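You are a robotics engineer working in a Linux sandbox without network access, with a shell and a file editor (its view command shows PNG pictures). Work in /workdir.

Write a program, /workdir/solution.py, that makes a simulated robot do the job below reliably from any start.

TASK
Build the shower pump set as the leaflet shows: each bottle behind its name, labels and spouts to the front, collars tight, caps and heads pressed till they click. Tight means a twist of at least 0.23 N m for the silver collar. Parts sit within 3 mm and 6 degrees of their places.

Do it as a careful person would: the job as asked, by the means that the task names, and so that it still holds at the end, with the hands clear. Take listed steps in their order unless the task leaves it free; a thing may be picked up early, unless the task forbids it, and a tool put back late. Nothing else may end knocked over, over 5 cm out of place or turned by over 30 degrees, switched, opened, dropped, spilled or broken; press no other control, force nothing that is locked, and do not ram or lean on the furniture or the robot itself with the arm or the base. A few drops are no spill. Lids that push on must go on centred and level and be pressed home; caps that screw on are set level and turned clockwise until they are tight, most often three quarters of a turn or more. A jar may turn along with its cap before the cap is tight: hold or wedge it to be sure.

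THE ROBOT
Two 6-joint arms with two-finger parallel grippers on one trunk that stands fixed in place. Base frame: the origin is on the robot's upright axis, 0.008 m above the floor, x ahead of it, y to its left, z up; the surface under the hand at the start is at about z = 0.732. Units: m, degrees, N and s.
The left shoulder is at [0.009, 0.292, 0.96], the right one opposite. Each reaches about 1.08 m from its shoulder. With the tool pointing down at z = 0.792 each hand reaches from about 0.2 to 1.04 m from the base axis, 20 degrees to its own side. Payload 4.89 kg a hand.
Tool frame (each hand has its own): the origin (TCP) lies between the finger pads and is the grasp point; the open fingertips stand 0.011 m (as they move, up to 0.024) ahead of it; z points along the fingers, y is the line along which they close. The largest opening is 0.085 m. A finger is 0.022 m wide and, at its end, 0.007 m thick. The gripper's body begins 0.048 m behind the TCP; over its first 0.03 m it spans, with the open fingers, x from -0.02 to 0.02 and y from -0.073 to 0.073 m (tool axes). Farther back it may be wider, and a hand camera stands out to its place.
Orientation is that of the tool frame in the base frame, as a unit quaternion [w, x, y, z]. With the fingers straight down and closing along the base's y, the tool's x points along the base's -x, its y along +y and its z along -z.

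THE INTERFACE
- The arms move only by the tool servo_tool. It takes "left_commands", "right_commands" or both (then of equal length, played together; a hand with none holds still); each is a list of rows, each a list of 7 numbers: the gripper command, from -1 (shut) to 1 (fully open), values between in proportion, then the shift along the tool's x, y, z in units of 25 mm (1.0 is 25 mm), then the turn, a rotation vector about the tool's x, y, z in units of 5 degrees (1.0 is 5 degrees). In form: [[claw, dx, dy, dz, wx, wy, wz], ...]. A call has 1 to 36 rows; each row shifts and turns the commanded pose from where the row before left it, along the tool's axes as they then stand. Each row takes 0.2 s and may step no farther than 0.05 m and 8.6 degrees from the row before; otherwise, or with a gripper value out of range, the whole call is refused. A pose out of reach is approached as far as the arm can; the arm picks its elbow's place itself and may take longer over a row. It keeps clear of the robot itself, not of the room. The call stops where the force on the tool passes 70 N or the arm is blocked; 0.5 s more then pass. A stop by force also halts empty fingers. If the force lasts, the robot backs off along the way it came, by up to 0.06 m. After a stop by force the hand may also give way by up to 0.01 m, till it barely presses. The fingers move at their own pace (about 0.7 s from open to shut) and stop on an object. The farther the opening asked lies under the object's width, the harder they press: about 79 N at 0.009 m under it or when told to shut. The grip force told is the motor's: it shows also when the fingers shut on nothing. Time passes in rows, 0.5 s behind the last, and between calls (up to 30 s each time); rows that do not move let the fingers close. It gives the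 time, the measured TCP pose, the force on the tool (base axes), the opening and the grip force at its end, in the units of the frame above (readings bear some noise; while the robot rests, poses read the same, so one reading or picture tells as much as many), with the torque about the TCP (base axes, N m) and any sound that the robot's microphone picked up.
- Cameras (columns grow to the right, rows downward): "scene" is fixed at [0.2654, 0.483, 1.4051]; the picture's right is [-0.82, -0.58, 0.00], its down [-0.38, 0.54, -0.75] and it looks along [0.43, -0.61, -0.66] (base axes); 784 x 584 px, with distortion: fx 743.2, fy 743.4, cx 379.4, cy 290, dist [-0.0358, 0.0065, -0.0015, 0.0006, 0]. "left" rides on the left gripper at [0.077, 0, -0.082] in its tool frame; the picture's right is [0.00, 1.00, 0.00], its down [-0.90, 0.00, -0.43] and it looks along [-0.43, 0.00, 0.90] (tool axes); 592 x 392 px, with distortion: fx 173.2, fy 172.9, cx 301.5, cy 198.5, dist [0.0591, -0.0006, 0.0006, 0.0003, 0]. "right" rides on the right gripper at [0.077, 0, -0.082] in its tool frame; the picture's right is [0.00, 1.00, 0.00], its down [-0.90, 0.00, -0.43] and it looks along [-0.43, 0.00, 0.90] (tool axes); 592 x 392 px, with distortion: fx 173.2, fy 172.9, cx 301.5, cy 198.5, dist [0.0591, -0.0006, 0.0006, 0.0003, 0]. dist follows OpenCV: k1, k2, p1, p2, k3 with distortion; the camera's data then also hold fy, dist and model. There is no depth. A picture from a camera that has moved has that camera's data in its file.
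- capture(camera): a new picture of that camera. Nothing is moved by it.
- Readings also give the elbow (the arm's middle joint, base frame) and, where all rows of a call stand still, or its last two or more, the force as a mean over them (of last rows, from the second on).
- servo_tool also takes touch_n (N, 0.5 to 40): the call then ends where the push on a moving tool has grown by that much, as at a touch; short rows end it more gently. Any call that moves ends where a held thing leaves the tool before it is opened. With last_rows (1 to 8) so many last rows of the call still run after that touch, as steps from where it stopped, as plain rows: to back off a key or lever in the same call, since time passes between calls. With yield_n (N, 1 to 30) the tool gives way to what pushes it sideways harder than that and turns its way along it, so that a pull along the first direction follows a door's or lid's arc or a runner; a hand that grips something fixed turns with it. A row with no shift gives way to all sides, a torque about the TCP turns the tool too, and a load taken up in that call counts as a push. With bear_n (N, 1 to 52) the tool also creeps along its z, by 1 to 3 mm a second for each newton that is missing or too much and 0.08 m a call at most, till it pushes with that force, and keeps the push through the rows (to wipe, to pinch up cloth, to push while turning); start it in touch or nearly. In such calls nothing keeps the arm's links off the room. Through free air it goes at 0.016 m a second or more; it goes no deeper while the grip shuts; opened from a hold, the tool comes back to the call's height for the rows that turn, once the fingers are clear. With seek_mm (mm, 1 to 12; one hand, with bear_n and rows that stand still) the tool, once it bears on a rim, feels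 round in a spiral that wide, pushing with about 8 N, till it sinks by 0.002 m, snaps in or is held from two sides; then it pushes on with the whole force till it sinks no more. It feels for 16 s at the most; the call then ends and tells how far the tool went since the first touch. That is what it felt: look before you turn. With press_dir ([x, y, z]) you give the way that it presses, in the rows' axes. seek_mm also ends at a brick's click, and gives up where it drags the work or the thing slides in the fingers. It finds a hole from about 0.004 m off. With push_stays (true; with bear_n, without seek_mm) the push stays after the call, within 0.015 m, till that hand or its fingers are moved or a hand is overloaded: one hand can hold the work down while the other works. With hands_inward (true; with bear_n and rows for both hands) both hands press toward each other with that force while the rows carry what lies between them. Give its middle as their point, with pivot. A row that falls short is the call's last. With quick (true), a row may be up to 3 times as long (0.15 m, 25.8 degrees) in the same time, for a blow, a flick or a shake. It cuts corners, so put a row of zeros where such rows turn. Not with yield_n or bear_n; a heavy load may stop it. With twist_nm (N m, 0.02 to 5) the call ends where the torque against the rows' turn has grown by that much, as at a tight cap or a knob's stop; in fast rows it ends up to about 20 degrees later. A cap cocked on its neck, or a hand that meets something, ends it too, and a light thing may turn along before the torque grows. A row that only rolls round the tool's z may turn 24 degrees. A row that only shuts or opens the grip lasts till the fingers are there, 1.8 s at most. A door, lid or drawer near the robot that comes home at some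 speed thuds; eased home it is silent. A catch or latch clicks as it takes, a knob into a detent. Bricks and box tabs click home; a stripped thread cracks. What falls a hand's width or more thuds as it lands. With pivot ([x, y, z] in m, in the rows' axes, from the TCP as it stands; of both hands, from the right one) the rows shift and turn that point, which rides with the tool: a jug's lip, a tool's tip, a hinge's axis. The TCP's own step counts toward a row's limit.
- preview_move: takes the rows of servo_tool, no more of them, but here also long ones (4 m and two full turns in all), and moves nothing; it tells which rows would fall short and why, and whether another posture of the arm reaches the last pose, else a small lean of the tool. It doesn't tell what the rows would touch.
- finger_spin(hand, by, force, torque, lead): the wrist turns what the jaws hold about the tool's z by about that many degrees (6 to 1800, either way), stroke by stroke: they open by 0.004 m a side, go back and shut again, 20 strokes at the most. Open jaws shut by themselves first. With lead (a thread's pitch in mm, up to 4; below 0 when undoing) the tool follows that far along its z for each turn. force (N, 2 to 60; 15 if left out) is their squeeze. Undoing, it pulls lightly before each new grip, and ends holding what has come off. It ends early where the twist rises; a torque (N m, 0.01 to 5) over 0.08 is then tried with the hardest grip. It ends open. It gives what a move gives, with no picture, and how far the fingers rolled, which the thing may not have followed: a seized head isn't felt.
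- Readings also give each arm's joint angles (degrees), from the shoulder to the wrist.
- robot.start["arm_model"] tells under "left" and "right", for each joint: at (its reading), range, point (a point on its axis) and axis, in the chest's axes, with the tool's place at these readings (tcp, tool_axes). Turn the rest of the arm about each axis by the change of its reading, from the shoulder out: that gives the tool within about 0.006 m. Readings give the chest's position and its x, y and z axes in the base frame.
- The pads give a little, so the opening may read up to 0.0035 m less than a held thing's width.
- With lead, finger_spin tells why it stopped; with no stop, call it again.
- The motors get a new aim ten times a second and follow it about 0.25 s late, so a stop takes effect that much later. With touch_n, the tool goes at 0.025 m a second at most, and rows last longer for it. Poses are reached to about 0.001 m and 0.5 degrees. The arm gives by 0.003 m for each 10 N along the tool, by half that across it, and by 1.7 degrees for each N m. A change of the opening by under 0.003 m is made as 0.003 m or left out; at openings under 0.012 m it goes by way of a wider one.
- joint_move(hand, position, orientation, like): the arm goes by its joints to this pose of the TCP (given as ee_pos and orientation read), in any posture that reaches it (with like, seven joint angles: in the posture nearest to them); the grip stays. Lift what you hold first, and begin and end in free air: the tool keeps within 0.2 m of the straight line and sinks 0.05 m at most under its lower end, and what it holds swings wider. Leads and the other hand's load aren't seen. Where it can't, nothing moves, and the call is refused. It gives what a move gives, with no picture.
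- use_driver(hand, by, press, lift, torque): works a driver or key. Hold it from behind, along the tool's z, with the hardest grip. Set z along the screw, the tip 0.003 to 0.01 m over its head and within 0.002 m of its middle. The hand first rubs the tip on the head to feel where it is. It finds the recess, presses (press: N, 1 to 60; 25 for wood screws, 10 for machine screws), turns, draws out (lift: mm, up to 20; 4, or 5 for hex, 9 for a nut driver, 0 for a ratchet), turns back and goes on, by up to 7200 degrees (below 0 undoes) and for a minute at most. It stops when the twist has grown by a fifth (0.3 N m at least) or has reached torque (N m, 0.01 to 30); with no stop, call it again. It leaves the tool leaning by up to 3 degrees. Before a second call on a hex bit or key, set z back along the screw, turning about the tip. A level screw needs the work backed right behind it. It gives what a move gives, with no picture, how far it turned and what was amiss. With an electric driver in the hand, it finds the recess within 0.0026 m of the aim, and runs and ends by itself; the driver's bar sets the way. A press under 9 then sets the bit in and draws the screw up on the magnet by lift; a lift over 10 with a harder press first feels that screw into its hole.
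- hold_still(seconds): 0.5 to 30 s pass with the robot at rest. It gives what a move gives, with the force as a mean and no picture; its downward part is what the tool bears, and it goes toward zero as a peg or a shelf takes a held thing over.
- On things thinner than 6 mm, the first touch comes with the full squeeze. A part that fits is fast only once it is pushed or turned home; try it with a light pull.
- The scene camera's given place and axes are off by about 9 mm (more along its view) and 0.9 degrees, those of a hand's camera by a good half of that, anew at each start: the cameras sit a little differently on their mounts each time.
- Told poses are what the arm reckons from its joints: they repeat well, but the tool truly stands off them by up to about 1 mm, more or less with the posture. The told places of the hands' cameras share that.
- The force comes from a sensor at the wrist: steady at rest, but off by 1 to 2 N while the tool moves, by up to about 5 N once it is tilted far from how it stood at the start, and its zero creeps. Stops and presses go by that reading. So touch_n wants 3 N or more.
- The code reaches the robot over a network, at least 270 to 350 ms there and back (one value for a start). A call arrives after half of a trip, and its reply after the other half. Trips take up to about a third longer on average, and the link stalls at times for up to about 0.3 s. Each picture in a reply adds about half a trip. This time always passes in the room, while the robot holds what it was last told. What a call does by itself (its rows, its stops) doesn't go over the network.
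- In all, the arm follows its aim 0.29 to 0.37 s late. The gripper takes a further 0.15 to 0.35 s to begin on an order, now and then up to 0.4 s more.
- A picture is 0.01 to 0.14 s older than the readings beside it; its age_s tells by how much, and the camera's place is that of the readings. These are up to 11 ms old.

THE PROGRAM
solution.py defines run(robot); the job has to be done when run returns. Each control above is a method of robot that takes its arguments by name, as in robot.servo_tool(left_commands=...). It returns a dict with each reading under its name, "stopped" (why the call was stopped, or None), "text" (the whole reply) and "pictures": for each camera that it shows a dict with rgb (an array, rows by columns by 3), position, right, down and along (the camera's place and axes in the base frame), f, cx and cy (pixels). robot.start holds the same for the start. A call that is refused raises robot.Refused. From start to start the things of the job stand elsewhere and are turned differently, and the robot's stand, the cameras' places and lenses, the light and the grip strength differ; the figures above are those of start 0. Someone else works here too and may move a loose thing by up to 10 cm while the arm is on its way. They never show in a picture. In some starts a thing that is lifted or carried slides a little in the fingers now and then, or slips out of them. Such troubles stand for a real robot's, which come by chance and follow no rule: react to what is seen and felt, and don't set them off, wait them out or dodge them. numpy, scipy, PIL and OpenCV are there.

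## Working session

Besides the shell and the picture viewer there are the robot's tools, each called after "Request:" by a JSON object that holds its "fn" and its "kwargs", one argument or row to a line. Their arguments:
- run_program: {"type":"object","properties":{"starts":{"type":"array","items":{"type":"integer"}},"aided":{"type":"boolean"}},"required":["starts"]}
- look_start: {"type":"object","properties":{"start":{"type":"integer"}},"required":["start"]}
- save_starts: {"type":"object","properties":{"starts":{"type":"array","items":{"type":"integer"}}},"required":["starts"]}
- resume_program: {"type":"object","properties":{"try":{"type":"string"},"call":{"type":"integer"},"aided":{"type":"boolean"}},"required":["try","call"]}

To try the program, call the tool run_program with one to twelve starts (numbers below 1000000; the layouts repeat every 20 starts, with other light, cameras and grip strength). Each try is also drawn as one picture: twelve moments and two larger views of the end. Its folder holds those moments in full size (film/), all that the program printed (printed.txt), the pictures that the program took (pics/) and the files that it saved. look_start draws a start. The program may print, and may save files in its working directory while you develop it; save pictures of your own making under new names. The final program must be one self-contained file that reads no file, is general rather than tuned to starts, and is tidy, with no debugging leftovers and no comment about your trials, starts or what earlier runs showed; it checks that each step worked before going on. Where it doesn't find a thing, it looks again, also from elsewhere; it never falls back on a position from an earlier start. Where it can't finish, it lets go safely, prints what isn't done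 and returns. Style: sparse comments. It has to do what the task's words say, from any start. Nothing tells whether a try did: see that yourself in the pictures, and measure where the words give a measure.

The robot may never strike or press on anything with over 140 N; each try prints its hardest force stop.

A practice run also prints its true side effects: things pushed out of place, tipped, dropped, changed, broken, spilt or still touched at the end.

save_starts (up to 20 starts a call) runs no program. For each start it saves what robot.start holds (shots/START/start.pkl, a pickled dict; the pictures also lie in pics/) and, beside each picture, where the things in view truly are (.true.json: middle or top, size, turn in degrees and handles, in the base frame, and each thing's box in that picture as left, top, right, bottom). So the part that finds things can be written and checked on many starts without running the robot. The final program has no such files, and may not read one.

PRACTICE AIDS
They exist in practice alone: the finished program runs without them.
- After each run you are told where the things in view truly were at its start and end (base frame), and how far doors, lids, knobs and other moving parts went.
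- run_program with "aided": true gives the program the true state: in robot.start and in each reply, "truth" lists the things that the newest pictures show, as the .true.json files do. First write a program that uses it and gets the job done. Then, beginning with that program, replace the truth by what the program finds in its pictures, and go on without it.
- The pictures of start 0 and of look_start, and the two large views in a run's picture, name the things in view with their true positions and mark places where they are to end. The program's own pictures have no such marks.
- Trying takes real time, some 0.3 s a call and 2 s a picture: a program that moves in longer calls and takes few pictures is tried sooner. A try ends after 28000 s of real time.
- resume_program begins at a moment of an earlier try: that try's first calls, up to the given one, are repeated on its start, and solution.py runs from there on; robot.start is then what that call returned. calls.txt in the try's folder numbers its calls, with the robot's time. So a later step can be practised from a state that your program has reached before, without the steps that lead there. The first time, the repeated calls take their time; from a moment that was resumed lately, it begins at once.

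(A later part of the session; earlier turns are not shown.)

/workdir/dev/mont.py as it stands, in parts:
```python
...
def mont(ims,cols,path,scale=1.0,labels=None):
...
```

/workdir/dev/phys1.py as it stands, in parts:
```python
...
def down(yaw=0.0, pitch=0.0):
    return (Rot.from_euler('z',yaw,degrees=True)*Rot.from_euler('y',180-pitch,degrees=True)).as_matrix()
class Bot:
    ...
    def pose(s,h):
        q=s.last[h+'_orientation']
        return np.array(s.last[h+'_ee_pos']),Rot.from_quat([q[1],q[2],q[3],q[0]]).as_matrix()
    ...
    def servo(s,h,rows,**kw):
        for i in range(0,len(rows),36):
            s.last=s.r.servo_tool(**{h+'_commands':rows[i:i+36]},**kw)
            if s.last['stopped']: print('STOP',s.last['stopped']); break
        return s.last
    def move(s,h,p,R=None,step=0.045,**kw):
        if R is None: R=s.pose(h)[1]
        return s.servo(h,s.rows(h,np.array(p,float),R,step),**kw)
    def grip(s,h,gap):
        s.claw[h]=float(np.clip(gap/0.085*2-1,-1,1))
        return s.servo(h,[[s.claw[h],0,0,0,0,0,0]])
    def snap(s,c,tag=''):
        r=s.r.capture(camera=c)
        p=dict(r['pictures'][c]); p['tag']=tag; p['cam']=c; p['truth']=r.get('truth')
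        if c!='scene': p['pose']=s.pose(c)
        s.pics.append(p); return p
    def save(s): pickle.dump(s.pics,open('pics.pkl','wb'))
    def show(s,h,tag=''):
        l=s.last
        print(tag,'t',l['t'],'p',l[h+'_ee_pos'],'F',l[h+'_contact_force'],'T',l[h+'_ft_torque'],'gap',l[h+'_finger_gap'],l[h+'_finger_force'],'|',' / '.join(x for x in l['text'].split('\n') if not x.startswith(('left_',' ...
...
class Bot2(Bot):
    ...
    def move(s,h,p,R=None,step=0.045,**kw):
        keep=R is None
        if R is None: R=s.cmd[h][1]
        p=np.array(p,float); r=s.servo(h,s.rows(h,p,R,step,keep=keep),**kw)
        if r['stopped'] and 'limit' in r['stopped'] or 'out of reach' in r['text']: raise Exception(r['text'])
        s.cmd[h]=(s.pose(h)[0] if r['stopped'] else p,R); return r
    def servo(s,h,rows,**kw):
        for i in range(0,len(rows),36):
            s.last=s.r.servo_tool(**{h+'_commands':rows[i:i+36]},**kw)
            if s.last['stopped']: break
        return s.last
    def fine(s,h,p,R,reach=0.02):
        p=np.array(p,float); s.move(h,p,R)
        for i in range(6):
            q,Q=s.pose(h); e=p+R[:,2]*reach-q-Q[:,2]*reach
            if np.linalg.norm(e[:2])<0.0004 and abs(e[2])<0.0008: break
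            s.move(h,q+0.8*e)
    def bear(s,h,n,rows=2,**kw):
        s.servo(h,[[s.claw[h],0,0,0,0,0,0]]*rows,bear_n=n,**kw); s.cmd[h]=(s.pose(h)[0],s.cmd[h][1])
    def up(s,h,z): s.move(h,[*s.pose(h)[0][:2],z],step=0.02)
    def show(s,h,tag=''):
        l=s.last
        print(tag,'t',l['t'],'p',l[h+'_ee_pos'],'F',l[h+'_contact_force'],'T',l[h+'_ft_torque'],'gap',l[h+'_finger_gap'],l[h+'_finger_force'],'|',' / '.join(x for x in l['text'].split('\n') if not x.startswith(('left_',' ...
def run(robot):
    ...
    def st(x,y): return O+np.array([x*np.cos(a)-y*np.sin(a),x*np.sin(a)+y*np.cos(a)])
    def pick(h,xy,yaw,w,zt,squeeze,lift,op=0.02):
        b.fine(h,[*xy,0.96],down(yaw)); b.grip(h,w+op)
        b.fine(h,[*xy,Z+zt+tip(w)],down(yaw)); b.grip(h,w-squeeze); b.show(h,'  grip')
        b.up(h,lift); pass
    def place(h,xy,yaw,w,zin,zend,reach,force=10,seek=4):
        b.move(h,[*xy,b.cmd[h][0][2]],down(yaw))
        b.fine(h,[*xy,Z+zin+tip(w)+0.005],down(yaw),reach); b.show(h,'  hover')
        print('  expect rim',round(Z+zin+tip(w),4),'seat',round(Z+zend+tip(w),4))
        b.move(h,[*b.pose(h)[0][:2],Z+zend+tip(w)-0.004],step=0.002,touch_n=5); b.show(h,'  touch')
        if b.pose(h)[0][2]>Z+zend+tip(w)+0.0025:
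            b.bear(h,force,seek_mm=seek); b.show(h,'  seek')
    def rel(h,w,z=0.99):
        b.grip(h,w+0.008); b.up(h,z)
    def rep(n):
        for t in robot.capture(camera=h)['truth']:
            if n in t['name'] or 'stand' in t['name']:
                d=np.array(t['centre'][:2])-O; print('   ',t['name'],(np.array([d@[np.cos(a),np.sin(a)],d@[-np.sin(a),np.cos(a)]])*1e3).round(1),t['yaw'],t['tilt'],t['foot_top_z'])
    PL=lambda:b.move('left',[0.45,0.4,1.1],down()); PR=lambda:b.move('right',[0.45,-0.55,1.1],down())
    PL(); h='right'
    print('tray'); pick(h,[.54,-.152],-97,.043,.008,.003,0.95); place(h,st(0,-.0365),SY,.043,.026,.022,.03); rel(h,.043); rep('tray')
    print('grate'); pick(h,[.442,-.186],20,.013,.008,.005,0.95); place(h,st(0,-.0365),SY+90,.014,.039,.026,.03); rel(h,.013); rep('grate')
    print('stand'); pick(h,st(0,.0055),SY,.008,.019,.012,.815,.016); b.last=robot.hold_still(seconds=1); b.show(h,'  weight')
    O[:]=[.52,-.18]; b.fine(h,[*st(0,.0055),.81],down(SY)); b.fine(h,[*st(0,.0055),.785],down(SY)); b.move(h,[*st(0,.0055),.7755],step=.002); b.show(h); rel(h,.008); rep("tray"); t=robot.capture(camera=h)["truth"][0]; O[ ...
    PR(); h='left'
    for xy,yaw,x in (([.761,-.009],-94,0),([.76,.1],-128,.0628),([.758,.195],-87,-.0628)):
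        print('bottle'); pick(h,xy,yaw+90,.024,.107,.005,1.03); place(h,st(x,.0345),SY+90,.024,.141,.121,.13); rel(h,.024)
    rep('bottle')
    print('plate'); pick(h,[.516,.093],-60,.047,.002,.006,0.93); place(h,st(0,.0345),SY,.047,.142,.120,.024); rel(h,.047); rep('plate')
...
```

```bash
cd /workdir; python3 - <<'E'
r=open('dev/phys1.py').read()
r=r[:r.index("    PL(); h='right'\n")]
open('dev/phys_head.py','w').write(r)
r+='''    O[:]=[.520,-.180]; PR(); h='left'
    def yaw(): R=b.pose(h)[1]; return round(np.degrees(np.arctan2(-R[0,1],R[1,1])),1)
    for k,(xy,x) in enumerate((([.696,.016],-.0628),([.644,.051],0),([.672,.12],.0628))):
        print('collar'); pick(h,xy,0,.032,.004,.006,.96); b.snap(h)
        b.fine(h,[*st(x,.0345),.97],down(60)); b.snap(h)
        b.fine(h,[*st(x,.0345+[0,.001,0][k]),.945],down(160 if k<2 else 0))
        b.move(h,[*b.pose(h)[0][:2],.88],step=.002,touch_n=4); b.show(h,'  touch')
        b.bear(h,10,3); b.show(h,'  bear')
        if k==2:
            for i in range(2):
                b.last=robot.finger_spin(hand=h,by=900,force=40,torque=0.3,lead=3); b.show(h,'  spin')
            b.claw[h]=0
        else:
          done=False
          for j in range(3):
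            b.grip(h,0.022)
            for i in range(8 if k==0 else 2):
                b.servo(h,[[b.claw[h],0,0,0,0,0,1]]*(8 if k==0 else 32),bear_n=10,twist_nm=.3); b.show(h,f'  turn {yaw()}')
                if b.last['stopped'] or abs(b.last[h+'_ft_torque'][2])>.3: done=True; break
            if done: break
            b.grip(h,.042); b.move(h,b.pose(h)[0],down(160))
          b.last=robot.hold_still(seconds=.5); b.show(h,'  hold')
        rel(h,.034); rep('collar'); b.snap(h)
    PL(); h='right'
    for (px,py,yw),x in (((.567,-.339,-56),-.0628),((.543,-.393,-88),0),((.582,-.472,-129),.0628)):
        print('head'); pick(h,[px-.018*np.sin(np.radians(yw)),py+.018*np.cos(np.radians(yw))],yw+90,.022,.004,.007,.97); b.snap(h)
        b.fine(h,[*st(x,.0345),.98],down(SY+90)); b.snap(h)
        place(h,st(x,.0345),SY+90,.022,.182,.174,.028); b.bear(h,15,4); b.show(h,'  bear')
        rel(h,.022,.97); b.grip(h,0); b.move(h,[*b.pose(h)[0][:2],.93],step=.002,touch_n=4); b.show(h,'  top'); b.bear(h,50,8); b.show(h,'  press'); b.up(h,1.0); b.snap(h)
    rep('head'); b.save()
'''
open('solution.py','w').write(r)
E
```

```text
(no output)
```

Request:
{"fn": "resume_program", "kwargs": {
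  "try": "009_start0",
  "call": 225,
  "aided": true
}}

```text
start 0: the program crashed; ended at 459 s after 16 calls; force stops 0; side effects: ps collar1 is still touched; picture: runs/010_start0/film.png
truly, at the start (base frame, m): pump stand middle [0.683, -0.176, 0.8], turned -96.0 degrees; black drip tray middle [0.54, -0.152, 0.74], turned -97.0 degrees; drip grate middle [0.442, -0.186, 0.744], turned 110.0 degrees; shampoo refill bottle middle [0.758, 0.195, 0.795], turned -87.0 degrees; white pump middle [0.736, -0.392, 0.823], turned -115.0 degrees; conditioner refill bottle middle [0.761, -0.009, 0.795], turned -94.0 degrees; white pump middle [0.717, -0.433, 0.823], turned -115.0 degrees; body wash refill bottle middle [0.76, 0.1, 0.795], turned -128.0 degrees; white pump middle [0.698, -0.475, 0.823], turned -115.0 degrees; bamboo top plate middle [0.516, 0.093, 0.737], turned 120.0 degrees; silver collar middle [0.696, 0.016, 0.74], turned -84.0 degrees; black pump head middle [0.567, -0.339, 0.742], turned -56.0 degrees; silver collar middle [0.644, 0.051, 0.74], turned -96.0 degrees; black pump head middle [0.543, -0.393, 0.742], turned -88.0 degrees; silver collar middle [0.672, 0.12, 0.74], turned 11.0 degrees; black pump head middle [0.582, -0.472, 0.742], turned -129.0 degrees
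truly, at the end (base frame, m): pump stand middle [0.519, -0.18, 0.8], turned -96.0 degrees; black drip tray middle [0.482, -0.175, 0.755], turned -96.0 degrees; drip grate middle [0.482, -0.175, 0.762], turned 83.0 degrees; shampoo refill bottle middle [0.561, -0.122, 0.809], turned -96.0 degrees; white pump middle [0.561, -0.122, 0.835], turned -96.0 degrees; conditioner refill bottle middle [0.554, -0.184, 0.809], turned -97.0 degrees; white pump middle [0.554, -0.183, 0.835], turned -96.0 degrees; body wash refill bottle middle [0.547, -0.246, 0.809], turned -96.0 degrees; white pump middle [0.547, -0.246, 0.835], turned -96.0 degrees; bamboo top plate middle [0.554, -0.184, 0.852], turned 83.0 degrees; silver collar middle [0.561, -0.121, 0.932], turned 55.0 degrees; black pump head middle [0.567, -0.339, 0.742], turned -56.0 degrees; silver collar middle [0.644, 0.051, 0.74], turned -96.0 degrees; black pump head middle [0.543, -0.393, 0.742], turned -88.0 degrees; silver collar middle [0.672, 0.12, 0.74], turned 11.0 degrees; black pump head middle [0.582, -0.472, 0.742], turned -129.0 degrees
collar
  grip t 446.3 p [0.6956, 0.0159, 0.7584] F [0.0, 0.4, 0.7] T [-0.07, 0.0, 0.01] gap 0.032 40.7 | 
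Traceback (most recent call last):
  File "solution.py", line 102, in run
    b.fine(h,[*st(x,.0345+[0,.001,0][k]),.945],down(160 if k<2 else 0))
    ~~~~~~^^^^^^^^^^^^^^^^^^^^^^^^^^^^^^^^^^^^^^^^^^^^^^^^^^^^^^^^^^^^^
  File "solution.py", line 64, in fine
    p=np.array(p,float); s.move(h,p,R)
                         ~~~~~~^^^^^^^
  File "solution.py", line 56, in move
    if r['stopped'] and 'limit' in r['stopped'] or 'out of reach' in r['text']: raise Exception(r['text'])
                                                                                ^^^^^^^^^^^^^^^^^^^^^^^^^^
Exception: t: 458.5
left_ee_pos: [0.5617, -0.1209, 0.9503]
left_orientation: [0.0, 0.936, -0.352, 0.0]
left_contact_force: [-0.5, 0.3, 0.1]
left_ft_torque: [-0.06, -0.06, 0.02]
left_finger_gap: 0.032
left_finger_force: 41.7
left_joint angles: [36.7, 36.0, 0.0, 70.6, 106.6, 90.0, 175.5]
left_elbow: [0.256, 0.2649, 1.3039]
left hand out of reach, approached as far as the arm can: row 11 (row 11: joint 6 at its end (1 is at the shoulder); short by 0.002 m and 6.0 degrees)
right_ee_pos: [0.4506, -0.5496, 1.0993]
right_orientation: [-0.001, 0.001, 1.0, 0.0]
right_contact_force: [-0.7, 0.1, -0.6]
right_ft_torque: [-0.03, -0.11, 0.0]
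right_finger_gap: 0.022
right_finger_force: 0.0
right_joint angles: [-37.3, -13.7, 0.0, 108.3, 94.5, 90.0, -37.2]
right_elbow: [-0.0161, -0.3531, 1.373]
left joints allow a turn about the tool's z of: [350.0, 0.0]
chest position: [-0.0, 0.0, 0.9601]
chest axes: [[1.0, 0.0, 0.0], [0.0, 1.0, 0.0], [0.0, 0.0, 1.0]]
```

```bash
cd /workdir; sed -n '1,/^head/p' runs/010_start0/printed.txt | grep -v hover | sed 's/the force on the tool changed by as much as was asked/TOUCH/' | cut -c1-430
```

```text
collar
  grip t 446.3 p [0.6956, 0.0159, 0.7584] F [0.0, 0.4, 0.7] T [-0.07, 0.0, 0.01] gap 0.032 40.7 | 
Traceback (most recent call last):
  File "solution.py", line 102, in run
    b.fine(h,[*st(x,.0345+[0,.001,0][k]),.945],down(160 if k<2 else 0))
    ~~~~~~^^^^^^^^^^^^^^^^^^^^^^^^^^^^^^^^^^^^^^^^^^^^^^^^^^^^^^^^^^^^^
  File "solution.py", line 64, in fine
    p=np.array(p,float); s.move(h,p,R)
                         ~~~~~~^^^^^^^
  File "solution.py", line 56, in move
    if r['stopped'] and 'limit' in r['stopped'] or 'out of reach' in r['text']: raise Exception(r['text'])
                                                                                ^^^^^^^^^^^^^^^^^^^^^^^^^^
Exception: t: 458.5
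left_ee_pos: [0.5617, -0.1209, 0.9503]
left_orientation: [0.0, 0.936, -0.352, 0.0]
left_contact_force: [-0.5, 0.3, 0.1]
left_ft_torque: [-0.06, -0.06, 0.02]
left_finger_gap: 0.032
left_finger_force: 41.7
left_joint angles: [36.7, 36.0, 0.0, 70.6, 106.6, 90.0, 175.5]
left_elbow: [0.256, 0.2649, 1.3039]
left hand out of reach, approached as far as the arm can: row 11 (row 11: joint 6 at its end (1 is at the shoulder); short by 0.002 m and 6.0 degrees)
right_ee_pos: [0.4506, -0.5496, 1.0993]
right_orientation: [-0.001, 0.001, 1.0, 0.0]
right_contact_force: [-0.7, 0.1, -0.6]
right_ft_torque: [-0.03, -0.11, 0.0]
right_finger_gap: 0.022
right_finger_force: 0.0
right_joint angles: [-37.3, -13.7, 0.0, 108.3, 94.5, 90.0, -37.2]
right_elbow: [-0.0161, -0.3531, 1.373]
left joints allow a turn about the tool's z of: [350.0, 0.0]
chest position: [-0.0, 0.0, 0.9601]
chest axes: [[1.0, 0.0, 0.0], [0.0, 1.0, 0.0], [0.0, 0.0, 1.0]]
```

```bash
cd /workdir; sed -i 's/down(160/down(130/g' solution.py; cp solution.py dev/phys2.py
```

```text
(no output)
```

Request:
{"fn": "resume_program", "kwargs": {
  "try": "009_start0",
  "call": 225,
  "aided": true
}}

```text
start 0: the program crashed; ended at 492 s after 29 calls; force stops 0; side effects: none; picture: runs/011_start0/film.png
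truly, at the start (base frame, m): pump stand middle [0.683, -0.176, 0.8], turned -96.0 degrees; black drip tray middle [0.54, -0.152, 0.74], turned -97.0 degrees; drip grate middle [0.442, -0.186, 0.744], turned 110.0 degrees; shampoo refill bottle middle [0.758, 0.195, 0.795], turned -87.0 degrees; white pump middle [0.736, -0.392, 0.823], turned -115.0 degrees; conditioner refill bottle middle [0.761, -0.009, 0.795], turned -94.0 degrees; white pump middle [0.717, -0.433, 0.823], turned -115.0 degrees; body wash refill bottle middle [0.76, 0.1, 0.795], turned -128.0 degrees; white pump middle [0.698, -0.475, 0.823], turned -115.0 degrees; bamboo top plate middle [0.516, 0.093, 0.737], turned 120.0 degrees; silver collar middle [0.696, 0.016, 0.74], turned -84.0 degrees; black pump head middle [0.567, -0.339, 0.742], turned -56.0 degrees; silver collar middle [0.644, 0.051, 0.74], turned -96.0 degrees; black pump head middle [0.543, -0.393, 0.742], turned -88.0 degrees; silver collar middle [0.672, 0.12, 0.74], turned 11.0 degrees; black pump head middle [0.582, -0.472, 0.742], turned -129.0 degrees
truly, at the end (base frame, m): pump stand middle [0.52, -0.18, 0.8], turned -96.0 degrees; black drip tray middle [0.482, -0.175, 0.755], turned -96.0 degrees; drip grate middle [0.482, -0.175, 0.762], turned 83.0 degrees; shampoo refill bottle middle [0.561, -0.122, 0.809], turned -96.0 degrees; white pump middle [0.562, -0.122, 0.835], turned -96.0 degrees; conditioner refill bottle middle [0.554, -0.184, 0.809], turned -97.0 degrees; white pump middle [0.554, -0.183, 0.835], turned -96.0 degrees; body wash refill bottle middle [0.547, -0.246, 0.809], turned -96.0 degrees; white pump middle [0.547, -0.246, 0.835], turned -96.0 degrees; bamboo top plate middle [0.554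, -0.184, 0.852], turned 84.0 degrees; silver collar middle [0.561, -0.122, 0.877], turned 89.0 degrees; black pump head middle [0.567, -0.339, 0.742], turned -56.0 degrees; silver collar middle [0.644, 0.051, 0.74], turned -96.0 degrees; black pump head middle [0.543, -0.393, 0.742], turned -88.0 degrees; silver collar middle [0.672, 0.12, 0.74], turned 11.0 degrees; black pump head middle [0.582, -0.472, 0.742], turned -129.0 degrees
3] T [-0.03, 0.0, 0.0] gap 0.032 40.2 | 
  turn 89.8 t 469.8 p [0.5615, -0.122, 0.8975] F [-1.7, 1.4, 10.8] T [0.0, 0.02, 0.04] gap 0.032 76.4 | 
  turn 49.8 t 472.3 p [0.5617, -0.1223, 0.8971] F [-1.7, 1.7, 8.7] T [-0.05, 0.03, 0.03] gap 0.032 75.9 | 
  turn 9.8 t 474.9 p [0.5619, -0.1224, 0.8968] F [-1.7, 1.7, 8.4] T [-0.02, 0.05, 0.02] gap 0.032 75.5 | 
  turn -30.1 t 477.5 p [0.5617, -0.1223, 0.8963] F [-2.0, 1.3, 8.3] T [0.01, -0.05, 0.04] gap 0.032 75.6 | 
  turn -69.9 t 480.1 p [0.5615, -0.1224, 0.896] F [-2.1, 1.1, 10.5] T [-0.07, 0.16, 0.04] gap 0.032 76.3 | 
  turn -110.2 t 482.9 p [0.5616, -0.1223, 0.8956] F [-1.9, 0.6, 9.0] T [-0.02, 0.21, 0.01] gap 0.032 75.0 | 
  turn -150.2 t 485.4 p [0.5617, -0.1223, 0.8953] F [-2.0, 1.2, 9.9] T [0.08, -0.01, 0.03] gap 0.032 75.3 | 
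  turn 169.9 t 488.0 p [0.5619, -0.1222, 0.895] F [-2.9, 0.3, 10.0] T [0.03, 0.0, 0.04] gap 0.032 75.8 | 
Traceback (most recent call last):
  File "solution.py", line 117, in run
    b.grip(h,.042); b.move(h,b.pose(h)[0],down(130))
                    ~~~~~~^^^^^^^^^^^^^^^^^^^^^^^^^^
  File "solution.py", line 56, in move
    if r['stopped'] and 'limit' in r['stopped'] or 'out of reach' in r['text']: raise Exception(r['text'])
                                                                                ^^^^^^^^^^^^^^^^^^^^^^^^^^
Exception: t: 491.8
left_ee_pos: [0.5607, -0.1227, 0.8905]
left_orientation: [-0.003, 0.961, -0.277, 0.003]
left_contact_force: [-0.9, 0.8, 0.5]
left_ft_torque: [-0.13, -0.12, 0.0]
left_finger_gap: 0.0425
left_finger_force: 0.0
left_joint angles: [37.0, 38.9, 0.0, 75.0, 114.2, 90.4, -175.2]
left_elbow: [0.269, 0.2542, 1.2909]
left hand out of reach, approached as far as the arm can: row 4 (row 4: joint 6 at its end (1 is at the shoulder); short by 0.001 m and 8.0 degrees)
right_ee_pos: [0.4506, -0.5503, 1.0998]
right_orientation: [0.0, 0.0, 1.0, 0.001]
right_contact_force: [-0.2, 0.4, -0.4]
right_ft_torque: [-0.08, -0.03, 0.0]
right_finger_gap: 0.022
right_finger_force: 0.1
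right_joint angles: [-37.5, -13.8, 0.0, 108.3, 94.5, 89.9, -37.5]
right_elbow: [-0.0158, -0.3531, 1.3729]
left joints allow a turn about the tool's z of: [0.0, -350.0]
chest position: [-0.0, 0.0, 0.9601]
chest axes: [[1.0, 0.0, 0.0], [0.0, 1.0, 0.0], [0.0, 0.0, 1.0]]
```

```bash
cd /workdir; sed -n '1,/^head/p' runs/011_start0/printed.txt | grep -v hover | sed 's/the force on the tool changed by as much as was asked/TOUCH/' | cut -c1-430
```

```text
collar
  grip t 445.1 p [0.6964, 0.0156, 0.7586] F [-0.1, -0.1, 0.3] T [0.01, 0.0, 0.01] gap 0.032 41.0 | 
  touch t 464.2 p [0.5615, -0.1218, 0.8979] F [-1.1, 0.2, 1.0] T [-0.04, -0.1, 0.02] gap 0.032 40.7 | stopped in row 26 (left hand): TOUCH
  bear t 465.8 p [0.5616, -0.122, 0.8978] F [-2.4, 1.7, 12.3] T [-0.03, 0.0, 0.0] gap 0.032 40.2 | 
  turn 89.8 t 469.8 p [0.5615, -0.122, 0.8975] F [-1.7, 1.4, 10.8] T [0.0, 0.02, 0.04] gap 0.032 76.4 | 
  turn 49.8 t 472.3 p [0.5617, -0.1223, 0.8971] F [-1.7, 1.7, 8.7] T [-0.05, 0.03, 0.03] gap 0.032 75.9 | 
  turn 9.8 t 474.9 p [0.5619, -0.1224, 0.8968] F [-1.7, 1.7, 8.4] T [-0.02, 0.05, 0.02] gap 0.032 75.5 | 
  turn -30.1 t 477.5 p [0.5617, -0.1223, 0.8963] F [-2.0, 1.3, 8.3] T [0.01, -0.05, 0.04] gap 0.032 75.6 | 
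  turn -69.9 t 480.1 p [0.5615, -0.1224, 0.896] F [-2.1, 1.1, 10.5] T [-0.07, 0.16, 0.04] gap 0.032 76.3 | 
  turn -110.2 t 482.9 p [0.5616, -0.1223, 0.8956] F [-1.9, 0.6, 9.0] T [-0.02, 0.21, 0.01] gap 0.032 75.0 | 
  turn -150.2 t 485.4 p [0.5617, -0.1223, 0.8953] F [-2.0, 1.2, 9.9] T [0.08, -0.01, 0.03] gap 0.032 75.3 | 
  turn 169.9 t 488.0 p [0.5619, -0.1222, 0.895] F [-2.9, 0.3, 10.0] T [0.03, 0.0, 0.04] gap 0.032 75.8 | 
Traceback (most recent call last):
  File "solution.py", line 117, in run
    b.grip(h,.042); b.move(h,b.pose(h)[0],down(130))
                    ~~~~~~^^^^^^^^^^^^^^^^^^^^^^^^^^
  File "solution.py", line 56, in move
    if r['stopped'] and 'limit' in r['stopped'] or 'out of reach' in r['text']: raise Exception(r['text'])
                                                                                ^^^^^^^^^^^^^^^^^^^^^^^^^^
Exception: t: 491.8
left_ee_pos: [0.5607, -0.1227, 0.8905]
left_orientation: [-0.003, 0.961, -0.277, 0.003]
left_contact_force: [-0.9, 0.8, 0.5]
left_ft_torque: [-0.13, -0.12, 0.0]
left_finger_gap: 0.0425
left_finger_force: 0.0
left_joint angles: [37.0, 38.9, 0.0, 75.0, 114.2, 90.4, -175.2]
left_elbow: [0.269, 0.2542, 1.2909]
left hand out of reach, approached as far as the arm can: row 4 (row 4: joint 6 at its end (1 is at the shoulder); short by 0.001 m and 8.0 degrees)
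right_ee_pos: [0.4506, -0.5503, 1.0998]
right_orientation: [0.0, 0.0, 1.0, 0.001]
right_contact_force: [-0.2, 0.4, -0.4]
right_ft_torque: [-0.08, -0.03, 0.0]
right_finger_gap: 0.022
right_finger_force: 0.1
right_joint angles: [-37.5, -13.8, 0.0, 108.3, 94.5, 89.9, -37.5]
right_elbow: [-0.0158, -0.3531, 1.3729]
left joints allow a turn about the tool's z of: [0.0, -350.0]
chest position: [-0.0, 0.0, 0.9601]
chest axes: [[1.0, 0.0, 0.0], [0.0, 1.0, 0.0], [0.0, 0.0, 1.0]]
```

```bash
cd /workdir; python3 - <<'E'
r=open('solution.py').read()
a=r.index("          for j in range(3):"); b=r.index("          b.last=robot.hold_still(seconds=.5)")
r=r[:a]+'''          for j in range(6):
            b.grip(h,0.022)
            b.servo(h,[[b.claw[h],0,0,0,0,0,2]]*32,bear_n=10,twist_nm=[.15,.3][k]); b.show(h,f'  turn {yaw()}')
            if b.last['stopped']:
                b.last=robot.hold_still(seconds=.5); b.show(h,'  hold')
                if k==0:
                  for i in range(8):
                    b.servo(h,[[b.claw[h],0,0,0,0,0,.4]]*2,bear_n=10); b.show(h,f'  more {yaw()}')
                    if abs(b.last[h+'_ft_torque'][2])>.5: break
                break
            b.move(h,b.pose(h)[0]+[0,0,.003]); b.show(h,'  relief')
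            b.grip(h,.042); b.servo(h,[[b.claw[h],0,0,0,0,0,-4]]*16); b.show(h,'  back')
'''+r[b:]
open('solution.py','w').write(r.replace('by=900','by=1500').replace("for i in range(2):\n                b.last=robot.finger","for i in range(1):\n                b.last=robot.finger"))
E
cp solution.py dev/phys2.py
```

```text
(no output)
```

Request:
{"fn": "resume_program", "kwargs": {
  "try": "009_start0",
  "call": 225,
  "aided": true
}}

```text
start 0: the program crashed; ended at 748 s after 123 calls; force stops 0; side effects: none; picture: runs/012_start0/film.png
truly, at the start (base frame, m): pump stand middle [0.683, -0.176, 0.8], turned -96.0 degrees; black drip tray middle [0.54, -0.152, 0.74], turned -97.0 degrees; drip grate middle [0.442, -0.186, 0.744], turned 110.0 degrees; shampoo refill bottle middle [0.758, 0.195, 0.795], turned -87.0 degrees; white pump middle [0.736, -0.392, 0.823], turned -115.0 degrees; conditioner refill bottle middle [0.761, -0.009, 0.795], turned -94.0 degrees; white pump middle [0.717, -0.433, 0.823], turned -115.0 degrees; body wash refill bottle middle [0.76, 0.1, 0.795], turned -128.0 degrees; white pump middle [0.698, -0.475, 0.823], turned -115.0 degrees; bamboo top plate middle [0.516, 0.093, 0.737], turned 120.0 degrees; silver collar middle [0.696, 0.016, 0.74], turned -84.0 degrees; black pump head middle [0.567, -0.339, 0.742], turned -56.0 degrees; silver collar middle [0.644, 0.051, 0.74], turned -96.0 degrees; black pump head middle [0.543, -0.393, 0.742], turned -88.0 degrees; silver collar middle [0.672, 0.12, 0.74], turned 11.0 degrees; black pump head middle [0.582, -0.472, 0.742], turned -129.0 degrees
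truly, at the end (base frame, m): pump stand middle [0.52, -0.18, 0.8], turned -96.0 degrees; black drip tray middle [0.483, -0.175, 0.755], turned -96.0 degrees; drip grate middle [0.483, -0.175, 0.762], turned 83.0 degrees; shampoo refill bottle middle [0.561, -0.122, 0.809], turned -98.0 degrees; white pump middle [0.561, -0.122, 0.835], turned -99.0 degrees; conditioner refill bottle middle [0.554, -0.184, 0.809], turned -95.0 degrees; white pump middle [0.554, -0.184, 0.835], turned -97.0 degrees; body wash refill bottle middle [0.547, -0.246, 0.809], turned -98.0 degrees; white pump middle [0.547, -0.246, 0.835], turned -98.0 degrees; bamboo top plate middle [0.554, -0.184, 0.852], turned 84.0 degrees; silver collar middle [0.561, -0.122, 0.869], turned -47.0 degrees; black pump head middle [0.567, -0.339, 0.742], turned -56.0 degrees; silver collar middle [0.554, -0.184, 0.869], turned -56.0 degrees; black pump head middle [0.543, -0.393, 0.742], turned -88.0 degrees; silver collar middle [0.547, -0.246, 0.872], turned 174.0 degrees; black pump head middle [0.582, -0.472, 0.742], turned -129.0 degrees
15.3  117.1] 11.0 0 [0.732, 0.748]
collar
  grip t 654.8 p [0.6715, 0.1199, 0.7587] F [-0.1, 0.9, 0.3] T [-0.14, -0.02, 0.01] gap 0.0317 37.5 | 
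  touch t 680.0 p [0.5468, -0.246, 0.8982] F [-0.9, 0.3, 1.2] T [-0.07, -0.09, 0.02] gap 0.0317 36.2 | stopped in row 26 (left hand): the force on the tool changed by as much as was asked
  bear t 681.6 p [0.547, -0.2462, 0.8981] F [-1.3, 0.7, 9.5] T [0.03, -0.03, 0.0] gap 0.0317 36.7 | 
  spin t 742.2 p [0.5468, -0.2467, 0.8926] F [-0.3, 0.2, 0.6] T [-0.03, -0.04, 0.02] gap 0.0472 0.1 | fingers rolled: 920.0 / strokes: 6
    pump stand [0. 0.] -96.0 0 [0.732, 0.869]
    silver collar [-62.3  34.2] -47.0 0 [0.861, 0.878]
    silver collar [ 0.1 34.2] -56.0 0 [0.861, 0.878]
    silver collar [62.5 34.3] 174.0 0 [0.863, 0.88]
Traceback (most recent call last):
  File "solution.py", line 125, in run
    PL(); h='right'
    ~~^^
  File "solution.py", line 96, in <lambda>
    PL=lambda:b.move('left',[0.45,0.4,1.1],down()); PR=lambda:b.move('right',[0.45,-0.55,1.1],down())
              ~~~~~~^^^^^^^^^^^^^^^^^^^^^^^^^^^^^^
  File "solution.py", line 56, in move
    if r['stopped'] and 'limit' in r['stopped'] or 'out of reach' in r['text']: raise Exception(r['text'])
                                                                                ^^^^^^^^^^^^^^^^^^^^^^^^^^
Exception: t: 748.3
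left_ee_pos: [0.5349, -0.1757, 1.0022]
left_orientation: [-0.006, 0.949, -0.315, 0.0]
left_contact_force: [-0.1, -0.3, 0.4]
left_ft_torque: [0.01, -0.02, 0.02]
left_finger_gap: 0.0419
left_finger_force: 0.0
left_joint angles: [41.5, 38.2, 0.0, 59.1, 96.9, 90.7, -175.1]
left_elbow: [0.252, 0.241, 1.294]
left hand out of reach, approached as far as the arm can: row 3 (row 3: joint 6 at its end (1 is at the shoulder); short by 0.027 m and 7.0 degrees)
right_ee_pos: [0.4508, -0.5499, 1.0998]
right_orientation: [0.0, 0.0, 1.0, 0.001]
right_contact_force: [-0.9, 0.0, -1.1]
right_ft_torque: [-0.02, -0.13, 0.0]
right_finger_gap: 0.022
right_finger_force: 0.1
right_joint angles: [-37.5, -13.8, 0.0, 108.3, 94.4, 89.9, -37.5]
right_elbow: [-0.0158, -0.3531, 1.3729]
left joints allow a turn about the tool's z of: [0.0, -350.0]
chest position: [-0.0, 0.0, 0.9601]
chest axes: [[1.0, 0.0001, 0.0], [-0.0001, 1.0, 0.0], [0.0, 0.0, 1.0]]
```

```bash
cd /workdir; sed -n '1,/^head/p' runs/012_start0/printed.txt | grep -v hover | sed 's/the force on the tool changed by as much as was asked/TOUCH/' | cut -c1-430
```

```text
collar
  grip t 445.1 p [0.6964, 0.0156, 0.7586] F [-0.1, -0.1, 0.3] T [0.01, 0.0, 0.01] gap 0.032 41.0 | 
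  touch t 464.2 p [0.5615, -0.1218, 0.8979] F [-1.1, 0.2, 1.0] T [-0.04, -0.1, 0.02] gap 0.032 40.7 | stopped in row 26 (left hand): TOUCH
  bear t 465.8 p [0.5616, -0.122, 0.8978] F [-2.4, 1.7, 12.3] T [-0.03, 0.0, 0.0] gap 0.032 40.2 | 
  turn 170.1 t 474.6 p [0.5617, -0.1224, 0.895] F [-1.4, 1.7, 10.0] T [-0.04, 0.08, 0.03] gap 0.032 75.4 | 
  relief t 475.7 p [0.5617, -0.1224, 0.8951] F [-0.5, 0.5, 3.1] T [-0.02, -0.03, 0.01] gap 0.032 75.9 | 
  back t 481.5 p [0.5615, -0.1218, 0.8934] F [-0.4, 0.6, 0.0] T [-0.09, -0.05, 0.01] gap 0.0425 0.2 | 
  turn 169.8 t 491.3 p [0.5616, -0.1225, 0.8908] F [-3.5, 1.0, 8.3] T [-0.05, 0.01, 0.04] gap 0.0317 76.1 | 
  relief t 492.5 p [0.5614, -0.1225, 0.8908] F [-1.5, 0.7, 2.8] T [-0.07, -0.04, 0.02] gap 0.0317 76.6 | 
  back t 498.2 p [0.5619, -0.1223, 0.8896] F [-0.5, 0.3, 0.6] T [-0.06, -0.08, 0.0] gap 0.0425 0.1 | 
  turn 169.8 t 507.5 p [0.5619, -0.1223, 0.887] F [-1.8, 1.1, 8.3] T [0.02, -0.01, 0.02] gap 0.0324 68.0 | 
  relief t 508.7 p [0.5618, -0.1223, 0.887] F [-1.6, 1.0, 2.9] T [-0.04, -0.13, 0.01] gap 0.0324 67.8 | 
  back t 514.4 p [0.5616, -0.1222, 0.8853] F [-0.1, 0.1, -0.1] T [-0.01, 0.0, 0.01] gap 0.0419 0.1 | 
  turn -84.3 t 521.6 p [0.561, -0.1222, 0.8832] F [-0.3, 0.7, 1.2] T [-0.06, -0.05, -0.27] gap 0.0311 64.9 | stopped in row 24 (left hand): the torque grew by the amount asked; the commanded pose is now the measured one
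  hold t 523.0 p [0.561, -0.1222, 0.8832] F [-0.4, 0.3, 0.1] T [-0.03, -0.04, -0.12] gap 0.0311 65.3 | 
  more -86.5 t 524.4 p [0.5612, -0.1225, 0.8831] F [-3.0, 2.1, 13.1] T [0.07, 0.12, 0.21] gap 0.0311 65.2 | 
  more -89.9 t 525.8 p [0.5609, -0.1223, 0.8831] F [-2.6, 1.9, 10.6] T [-0.02, 0.07, 0.49] gap 0.0311 65.3 | 
  more -93.6 t 527.1 p [0.5609, -0.1225, 0.883] F [-2.3, 1.7, 10.2] T [-0.03, 0.1, 0.68] gap 0.0317 65.6 | 
  hold t 528.5 p [0.5609, -0.1225, 0.883] F [-2.5, 1.7, 10.4] T [-0.03, 0.08, 0.47] gap 0.0317 65.5 | 
    pump stand [0. 0.] -96.0 0 [0.732, 0.869]
    silver collar [-62.3  34.2] -47.0 0 [0.861, 0.878]
    silver collar [-243.6   97.1] -96.0 0 [0.732, 0.748]
    silver collar [-315.3  117.1] 11.0 0 [0.732, 0.748]
collar
  grip t 548.2 p [0.6438, 0.051, 0.7591] F [-0.4, 0.5, 0.4] T [-0.08, -0.05, 0.01] gap 0.032 38.9 | 
  touch t 574.4 p [0.5551, -0.1837, 0.8985] F [-1.0, 0.7, 1.3] T [-0.08, -0.06, 0.02] gap 0.032 38.3 | stopped in row 25 (left hand): TOUCH
  bear t 576.0 p [0.5551, -0.1839, 0.8984] F [-1.8, 1.4, 9.7] T [-0.01, 0.03, 0.04] gap 0.032 38.6 | 
  turn 170.0 t 585.2 p [0.5551, -0.1845, 0.8958] F [-3.1, 0.9, 8.6] T [0.0, 0.07, 0.04] gap 0.032 76.0 | 
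  relief t 586.3 p [0.5552, -0.1845, 0.8959] F [-1.8, 0.6, 3.2] T [-0.04, -0.04, 0.03] gap 0.032 76.6 | 
  back t 592.1 p [0.555, -0.1839, 0.8939] F [-0.2, 0.3, 0.4] T [-0.06, -0.03, 0.01] gap 0.0416 0.1 | 
  turn 170.2 t 601.2 p [0.5547, -0.1844, 0.8913] F [-2.6, 1.5, 8.7] T [-0.03, -0.06, 0.03] gap 0.0324 72.3 | 
  relief t 602.4 p [0.555, -0.1842, 0.8914] F [-1.8, -0.2, 3.6] T [-0.07, 0.01, 0.02] gap 0.0324 72.7 | 
  back t 608.2 p [0.5554, -0.1844, 0.8904] F [-0.5, 0.2, 0.6] T [-0.04, -0.05, 0.01] gap 0.0419 0.2 | 
  turn 170.2 t 617.8 p [0.5552, -0.1846, 0.8877] F [-1.5, 1.5, 8.9] T [-0.02, 0.07, 0.03] gap 0.0311 65.4 | 
  relief t 619.0 p [0.5552, -0.1846, 0.8878] F [-0.9, 0.6, 3.5] T [-0.04, -0.03, 0.02] gap 0.0311 65.7 | 
  back t 624.8 p [0.5551, -0.1844, 0.8863] F [-0.5, 0.3, 0.2] T [-0.06, -0.06, 0.02] gap 0.0419 0.1 | 
  turn -83.7 t 632.0 p [0.5544, -0.1839, 0.8844] F [-0.9, 0.6, 0.8] T [-0.09, -0.07, -0.38] gap 0.0324 68.9 | stopped in row 24 (left hand): the torque grew by the amount asked; the commanded pose is now the measured one
  hold t 633.3 p [0.5544, -0.1838, 0.8844] F [-0.8, 0.5, 0.3] T [-0.06, -0.05, -0.26] gap 0.0324 68.3 | 
  hold t 634.7 p [0.5544, -0.1838, 0.8844] F [-0.2, 0.3, 0.6] T [-0.05, 0.01, -0.15] gap 0.0324 68.5 | 
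    pump stand [0. 0.] -96.0 0 [0.732, 0.869]
    silver collar [-62.3  34.2] -47.0 0 [0.861, 0.878]
    silver collar [ 0.1 34.2] -56.0 0 [0.861, 0.878]
    silver collar [-315.3  117.1] 11.0 0 [0.732, 0.748]
collar
  grip t 654.8 p [0.6715, 0.1199, 0.7587] F [-0.1, 0.9, 0.3] T [-0.14, -0.02, 0.01] gap 0.0317 37.5 | 
  touch t 680.0 p [0.5468, -0.246, 0.8982] F [-0.9, 0.3, 1.2] T [-0.07, -0.09, 0.02] gap 0.0317 36.2 | stopped in row 26 (left hand): TOUCH
  bear t 681.6 p [0.547, -0.2462, 0.8981] F [-1.3, 0.7, 9.5] T [0.03, -0.03, 0.0] gap 0.0317 36.7 | 
  spin t 742.2 p [0.5468, -0.2467, 0.8926] F [-0.3, 0.2, 0.6] T [-0.03, -0.04, 0.02] gap 0.0472 0.1 | fingers rolled: 920.0 / strokes: 6
    pump stand [0. 0.] -96.0 0 [0.732, 0.869]
    silver collar [-62.3  34.2] -47.0 0 [0.861, 0.878]
    silver collar [ 0.1 34.2] -56.0 0 [0.861, 0.878]
    silver collar [62.5 34.3] 174.0 0 [0.863, 0.88]
Traceback (most recent call last):
  File "solution.py", line 125, in run
    PL(); h='right'
    ~~^^
  File "solution.py", line 96, in <lambda>
    PL=lambda:b.move('left',[0.45,0.4,1.1],down()); PR=lambda:b.move('right',[0.45,-0.55,1.1],down())
              ~~~~~~^^^^^^^^^^^^^^^^^^^^^^^^^^^^^^
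  File "solution.py", line 56, in move
    if r['stopped'] and 'limit' in r['stopped'] or 'out of reach' in r['text']: raise Exception(r['text'])
                                                                                ^^^^^^^^^^^^^^^^^^^^^^^^^^
Exception: t: 748.3
left_ee_pos: [0.5349, -0.1757, 1.0022]
left_orientation: [-0.006, 0.949, -0.315, 0.0]
left_contact_force: [-0.1, -0.3, 0.4]
left_ft_torque: [0.01, -0.02, 0.02]
left_finger_gap: 0.0419
left_finger_force: 0.0
left_joint angles: [41.5, 38.2, 0.0, 59.1, 96.9, 90.7, -175.1]
left_elbow: [0.252, 0.241, 1.294]
left hand out of reach, approached as far as the arm can: row 3 (row 3: joint 6 at its end (1 is at the shoulder); short by 0.027 m and 7.0 degrees)
right_ee_pos: [0.4508, -0.5499, 1.0998]
right_orientation: [0.0, 0.0, 1.0, 0.001]
right_contact_force: [-0.9, 0.0, -1.1]
right_ft_torque: [-0.02, -0.13, 0.0]
right_finger_gap: 0.022
right_finger_force: 0.1
right_joint angles: [-37.5, -13.8, 0.0, 108.3, 94.4, 89.9, -37.5]
right_elbow: [-0.0158, -0.3531, 1.3729]
left joints allow a turn about the tool's z of: [0.0, -350.0]
chest position: [-0.0, 0.0, 0.9601]
chest axes: [[1.0, 0.0001, 0.0], [-0.0001, 1.0, 0.0], [0.0, 0.0, 1.0]]
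```

```bash
cd /workdir
python3 - <<'E'
r=open('dev/phys2.py').read()
a=r.index("; PR(); h='left'\n    def yaw"); b=r.index("    PL(); h='right'\n    for (px")
r=r[:a]+"\n"+r[b:].replace("PL(); ","").replace(",((.582,-.472,-129),.0628))",")").replace("place(h,st(x,.0345),SY+90,.022,.182,.174,.028)","place(h,st(x,.0345 if x else .0365),SY+90,.022,.182,.171,.028)")
open('solution.py','w').write(r)
E
```

```text
(no output)
```

Request:
{"fn": "resume_program", "kwargs": {
  "try": "009_start0",
  "call": 225,
  "aided": true
}}

```text
start 0: the program crashed; ended at 435 s after 4 calls; force stops 1, the hardest at 70 N; side effects: ps yoke is still touched; picture: runs/013_start0/film.png
truly, at the start (base frame, m): pump stand middle [0.683, -0.176, 0.8], turned -96.0 degrees; black drip tray middle [0.54, -0.152, 0.74], turned -97.0 degrees; drip grate middle [0.442, -0.186, 0.744], turned 110.0 degrees; shampoo refill bottle middle [0.758, 0.195, 0.795], turned -87.0 degrees; white pump middle [0.736, -0.392, 0.823], turned -115.0 degrees; conditioner refill bottle middle [0.761, -0.009, 0.795], turned -94.0 degrees; white pump middle [0.717, -0.433, 0.823], turned -115.0 degrees; body wash refill bottle middle [0.76, 0.1, 0.795], turned -128.0 degrees; white pump middle [0.698, -0.475, 0.823], turned -115.0 degrees; bamboo top plate middle [0.516, 0.093, 0.737], turned 120.0 degrees; silver collar middle [0.696, 0.016, 0.74], turned -84.0 degrees; black pump head middle [0.567, -0.339, 0.742], turned -56.0 degrees; silver collar middle [0.644, 0.051, 0.74], turned -96.0 degrees; black pump head middle [0.543, -0.393, 0.742], turned -88.0 degrees; silver collar middle [0.672, 0.12, 0.74], turned 11.0 degrees; black pump head middle [0.582, -0.472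, 0.742], turned -129.0 degrees
truly, at the end (base frame, m): pump stand middle [0.52, -0.18, 0.8], turned -96.0 degrees; black drip tray middle [0.483, -0.175, 0.755], turned -96.0 degrees; drip grate middle [0.483, -0.175, 0.762], turned 83.0 degrees; shampoo refill bottle middle [0.561, -0.122, 0.809], turned -96.0 degrees; white pump middle [0.562, -0.122, 0.835], turned -96.0 degrees; conditioner refill bottle middle [0.554, -0.184, 0.809], turned -97.0 degrees; white pump middle [0.554, -0.184, 0.835], turned -97.0 degrees; body wash refill bottle middle [0.547, -0.246, 0.809], turned -96.0 degrees; white pump middle [0.547, -0.247, 0.835], turned -95.0 degrees; bamboo top plate middle [0.554, -0.185, 0.852], turned 84.0 degrees; silver collar middle [0.696, 0.016, 0.74], turned -84.0 degrees; black pump head middle [0.567, -0.339, 0.742], turned -56.0 degrees; silver collar middle [0.644, 0.051, 0.74], turned -96.0 degrees; black pump head middle [0.543, -0.393, 0.742], turned -88.0 degrees; silver collar middle [0.672, 0.12, 0.74], turned 11.0 degrees; black pump head middle [0.582, -0.472, 0.742], turned -129.0 degrees
head
Traceback (most recent call last):
  File "solution.py", line 100, in run
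    print('head'); pick(h,[px-.018*np.sin(np.radians(yw)),py+.018*np.cos(np.radians(yw))],yw+90,.022,.004,.007,.97); b.snap(h)
                   ~~~~^^^^^^^^^^^^^^^^^^^^^^^^^^^^^^^^^^^^^^^^^^^^^^^^^^^^^^^^^^^^^^^^^^^^^^^^^^^^^^^^^^^^^^^^^^^^
  File "solution.py", line 81, in pick
    b.fine(h,[*xy,Z+zt+tip(w)],down(yaw)); b.grip(h,w-squeeze); b.show(h,'  grip')
    ~~~~~~^^^^^^^^^^^^^^^^^^^^^^^^^^^^^^^
  File "solution.py", line 64, in fine
    p=np.array(p,float); s.move(h,p,R)
                         ~~~~~~^^^^^^^
  File "solution.py", line 56, in move
    if r['stopped'] and 'limit' in r['stopped'] or 'out of reach' in r['text']: raise Exception(r['text'])
                                                                                ^^^^^^^^^^^^^^^^^^^^^^^^^^
Exception: t: 435.0
left_ee_pos: [0.4502, 0.3988, 1.1018]
left_orientation: [0.001, 0.001, 1.0, 0.001]
left_contact_force: [-0.4, 0.3, 0.3]
left_ft_torque: [-0.06, -0.05, 0.0]
left_finger_gap: 0.0
left_finger_force: 62.9
left_joint angles: [-16.9, -17.0, 0.0, 110.3, 93.4, 90.1, -16.9]
left_elbow: [-0.0572, 0.3769, 1.3659]
right_ee_pos: [0.5837, -0.329, 0.8787]
right_orientation: [-0.002, -0.292, 0.956, 0.004]
right_contact_force: [-1.3, -0.7, 5.1]
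right_ft_torque: [0.13, 0.02, 0.02]
right_finger_gap: 0.0419
right_finger_force: 0.8
right_joint angles: [-4.9, 15.4, 0.0, 114.0, 128.9, 89.7, -38.9]
right_elbow: [0.1729, -0.4229, 1.3699]
right joints allow a turn about the tool's z of: [210.0, -130.0]
chest position: [-0.0, 0.0, 0.9601]
chest axes: [[1.0, 0.0, 0.0001], [0.0, 1.0, 0.0], [-0.0001, 0.0, 1.0]]
stops so far: 1, the hardest at 70 N
stopped in row 4 (right hand): the force on the tool passed its limit at 70 N (the readings are from after the stop); the commanded pose is now the measured one
```

```bash
cd /workdir; sed -n '1,9p' runs/013_start0/printed.txt | sed 's/the force on the tool changed by as much as was asked/TOUCH/' | cut -c1-330; cd dev;  python3 -c "
import pickle,glob;from mont import *
P=[p['rgb'] for p in pickle.load(open('../runs/013_start0/pics.pkl','rb'))][:3]+[cv2.imread(f)[...,::-1] for f in sorted(glob.glob('../runs/012_start0/pics/*left.png'))[5:8]]
mont([p[::-1,::-1] for p in P],2,'../pics/a.png',1.3)"
```

```text
head
Traceback (most recent call last):
  File "solution.py", line 100, in run
    print('head'); pick(h,[px-.018*np.sin(np.radians(yw)),py+.018*np.cos(np.radians(yw))],yw+90,.022,.004,.007,.97); b.snap(h)
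  File "<string>", line 3, in <module>
    P=[p['rgb'] for p in pickle.load(open('../runs/013_start0/pics.pkl','rb'))][:3]+[cv2.imread(f)[...,::-1] for f in sorted(glob.glob('../runs/012_start0/pics/*left.png'))[5:8]]
                                     ~~~~^^^^^^^^^^^^^^^^^^^^^^^^^^^^^^^^^^^^
FileNotFoundError: [Errno 2] No such file or directory: '../runs/013_start0/pics.pkl'
```

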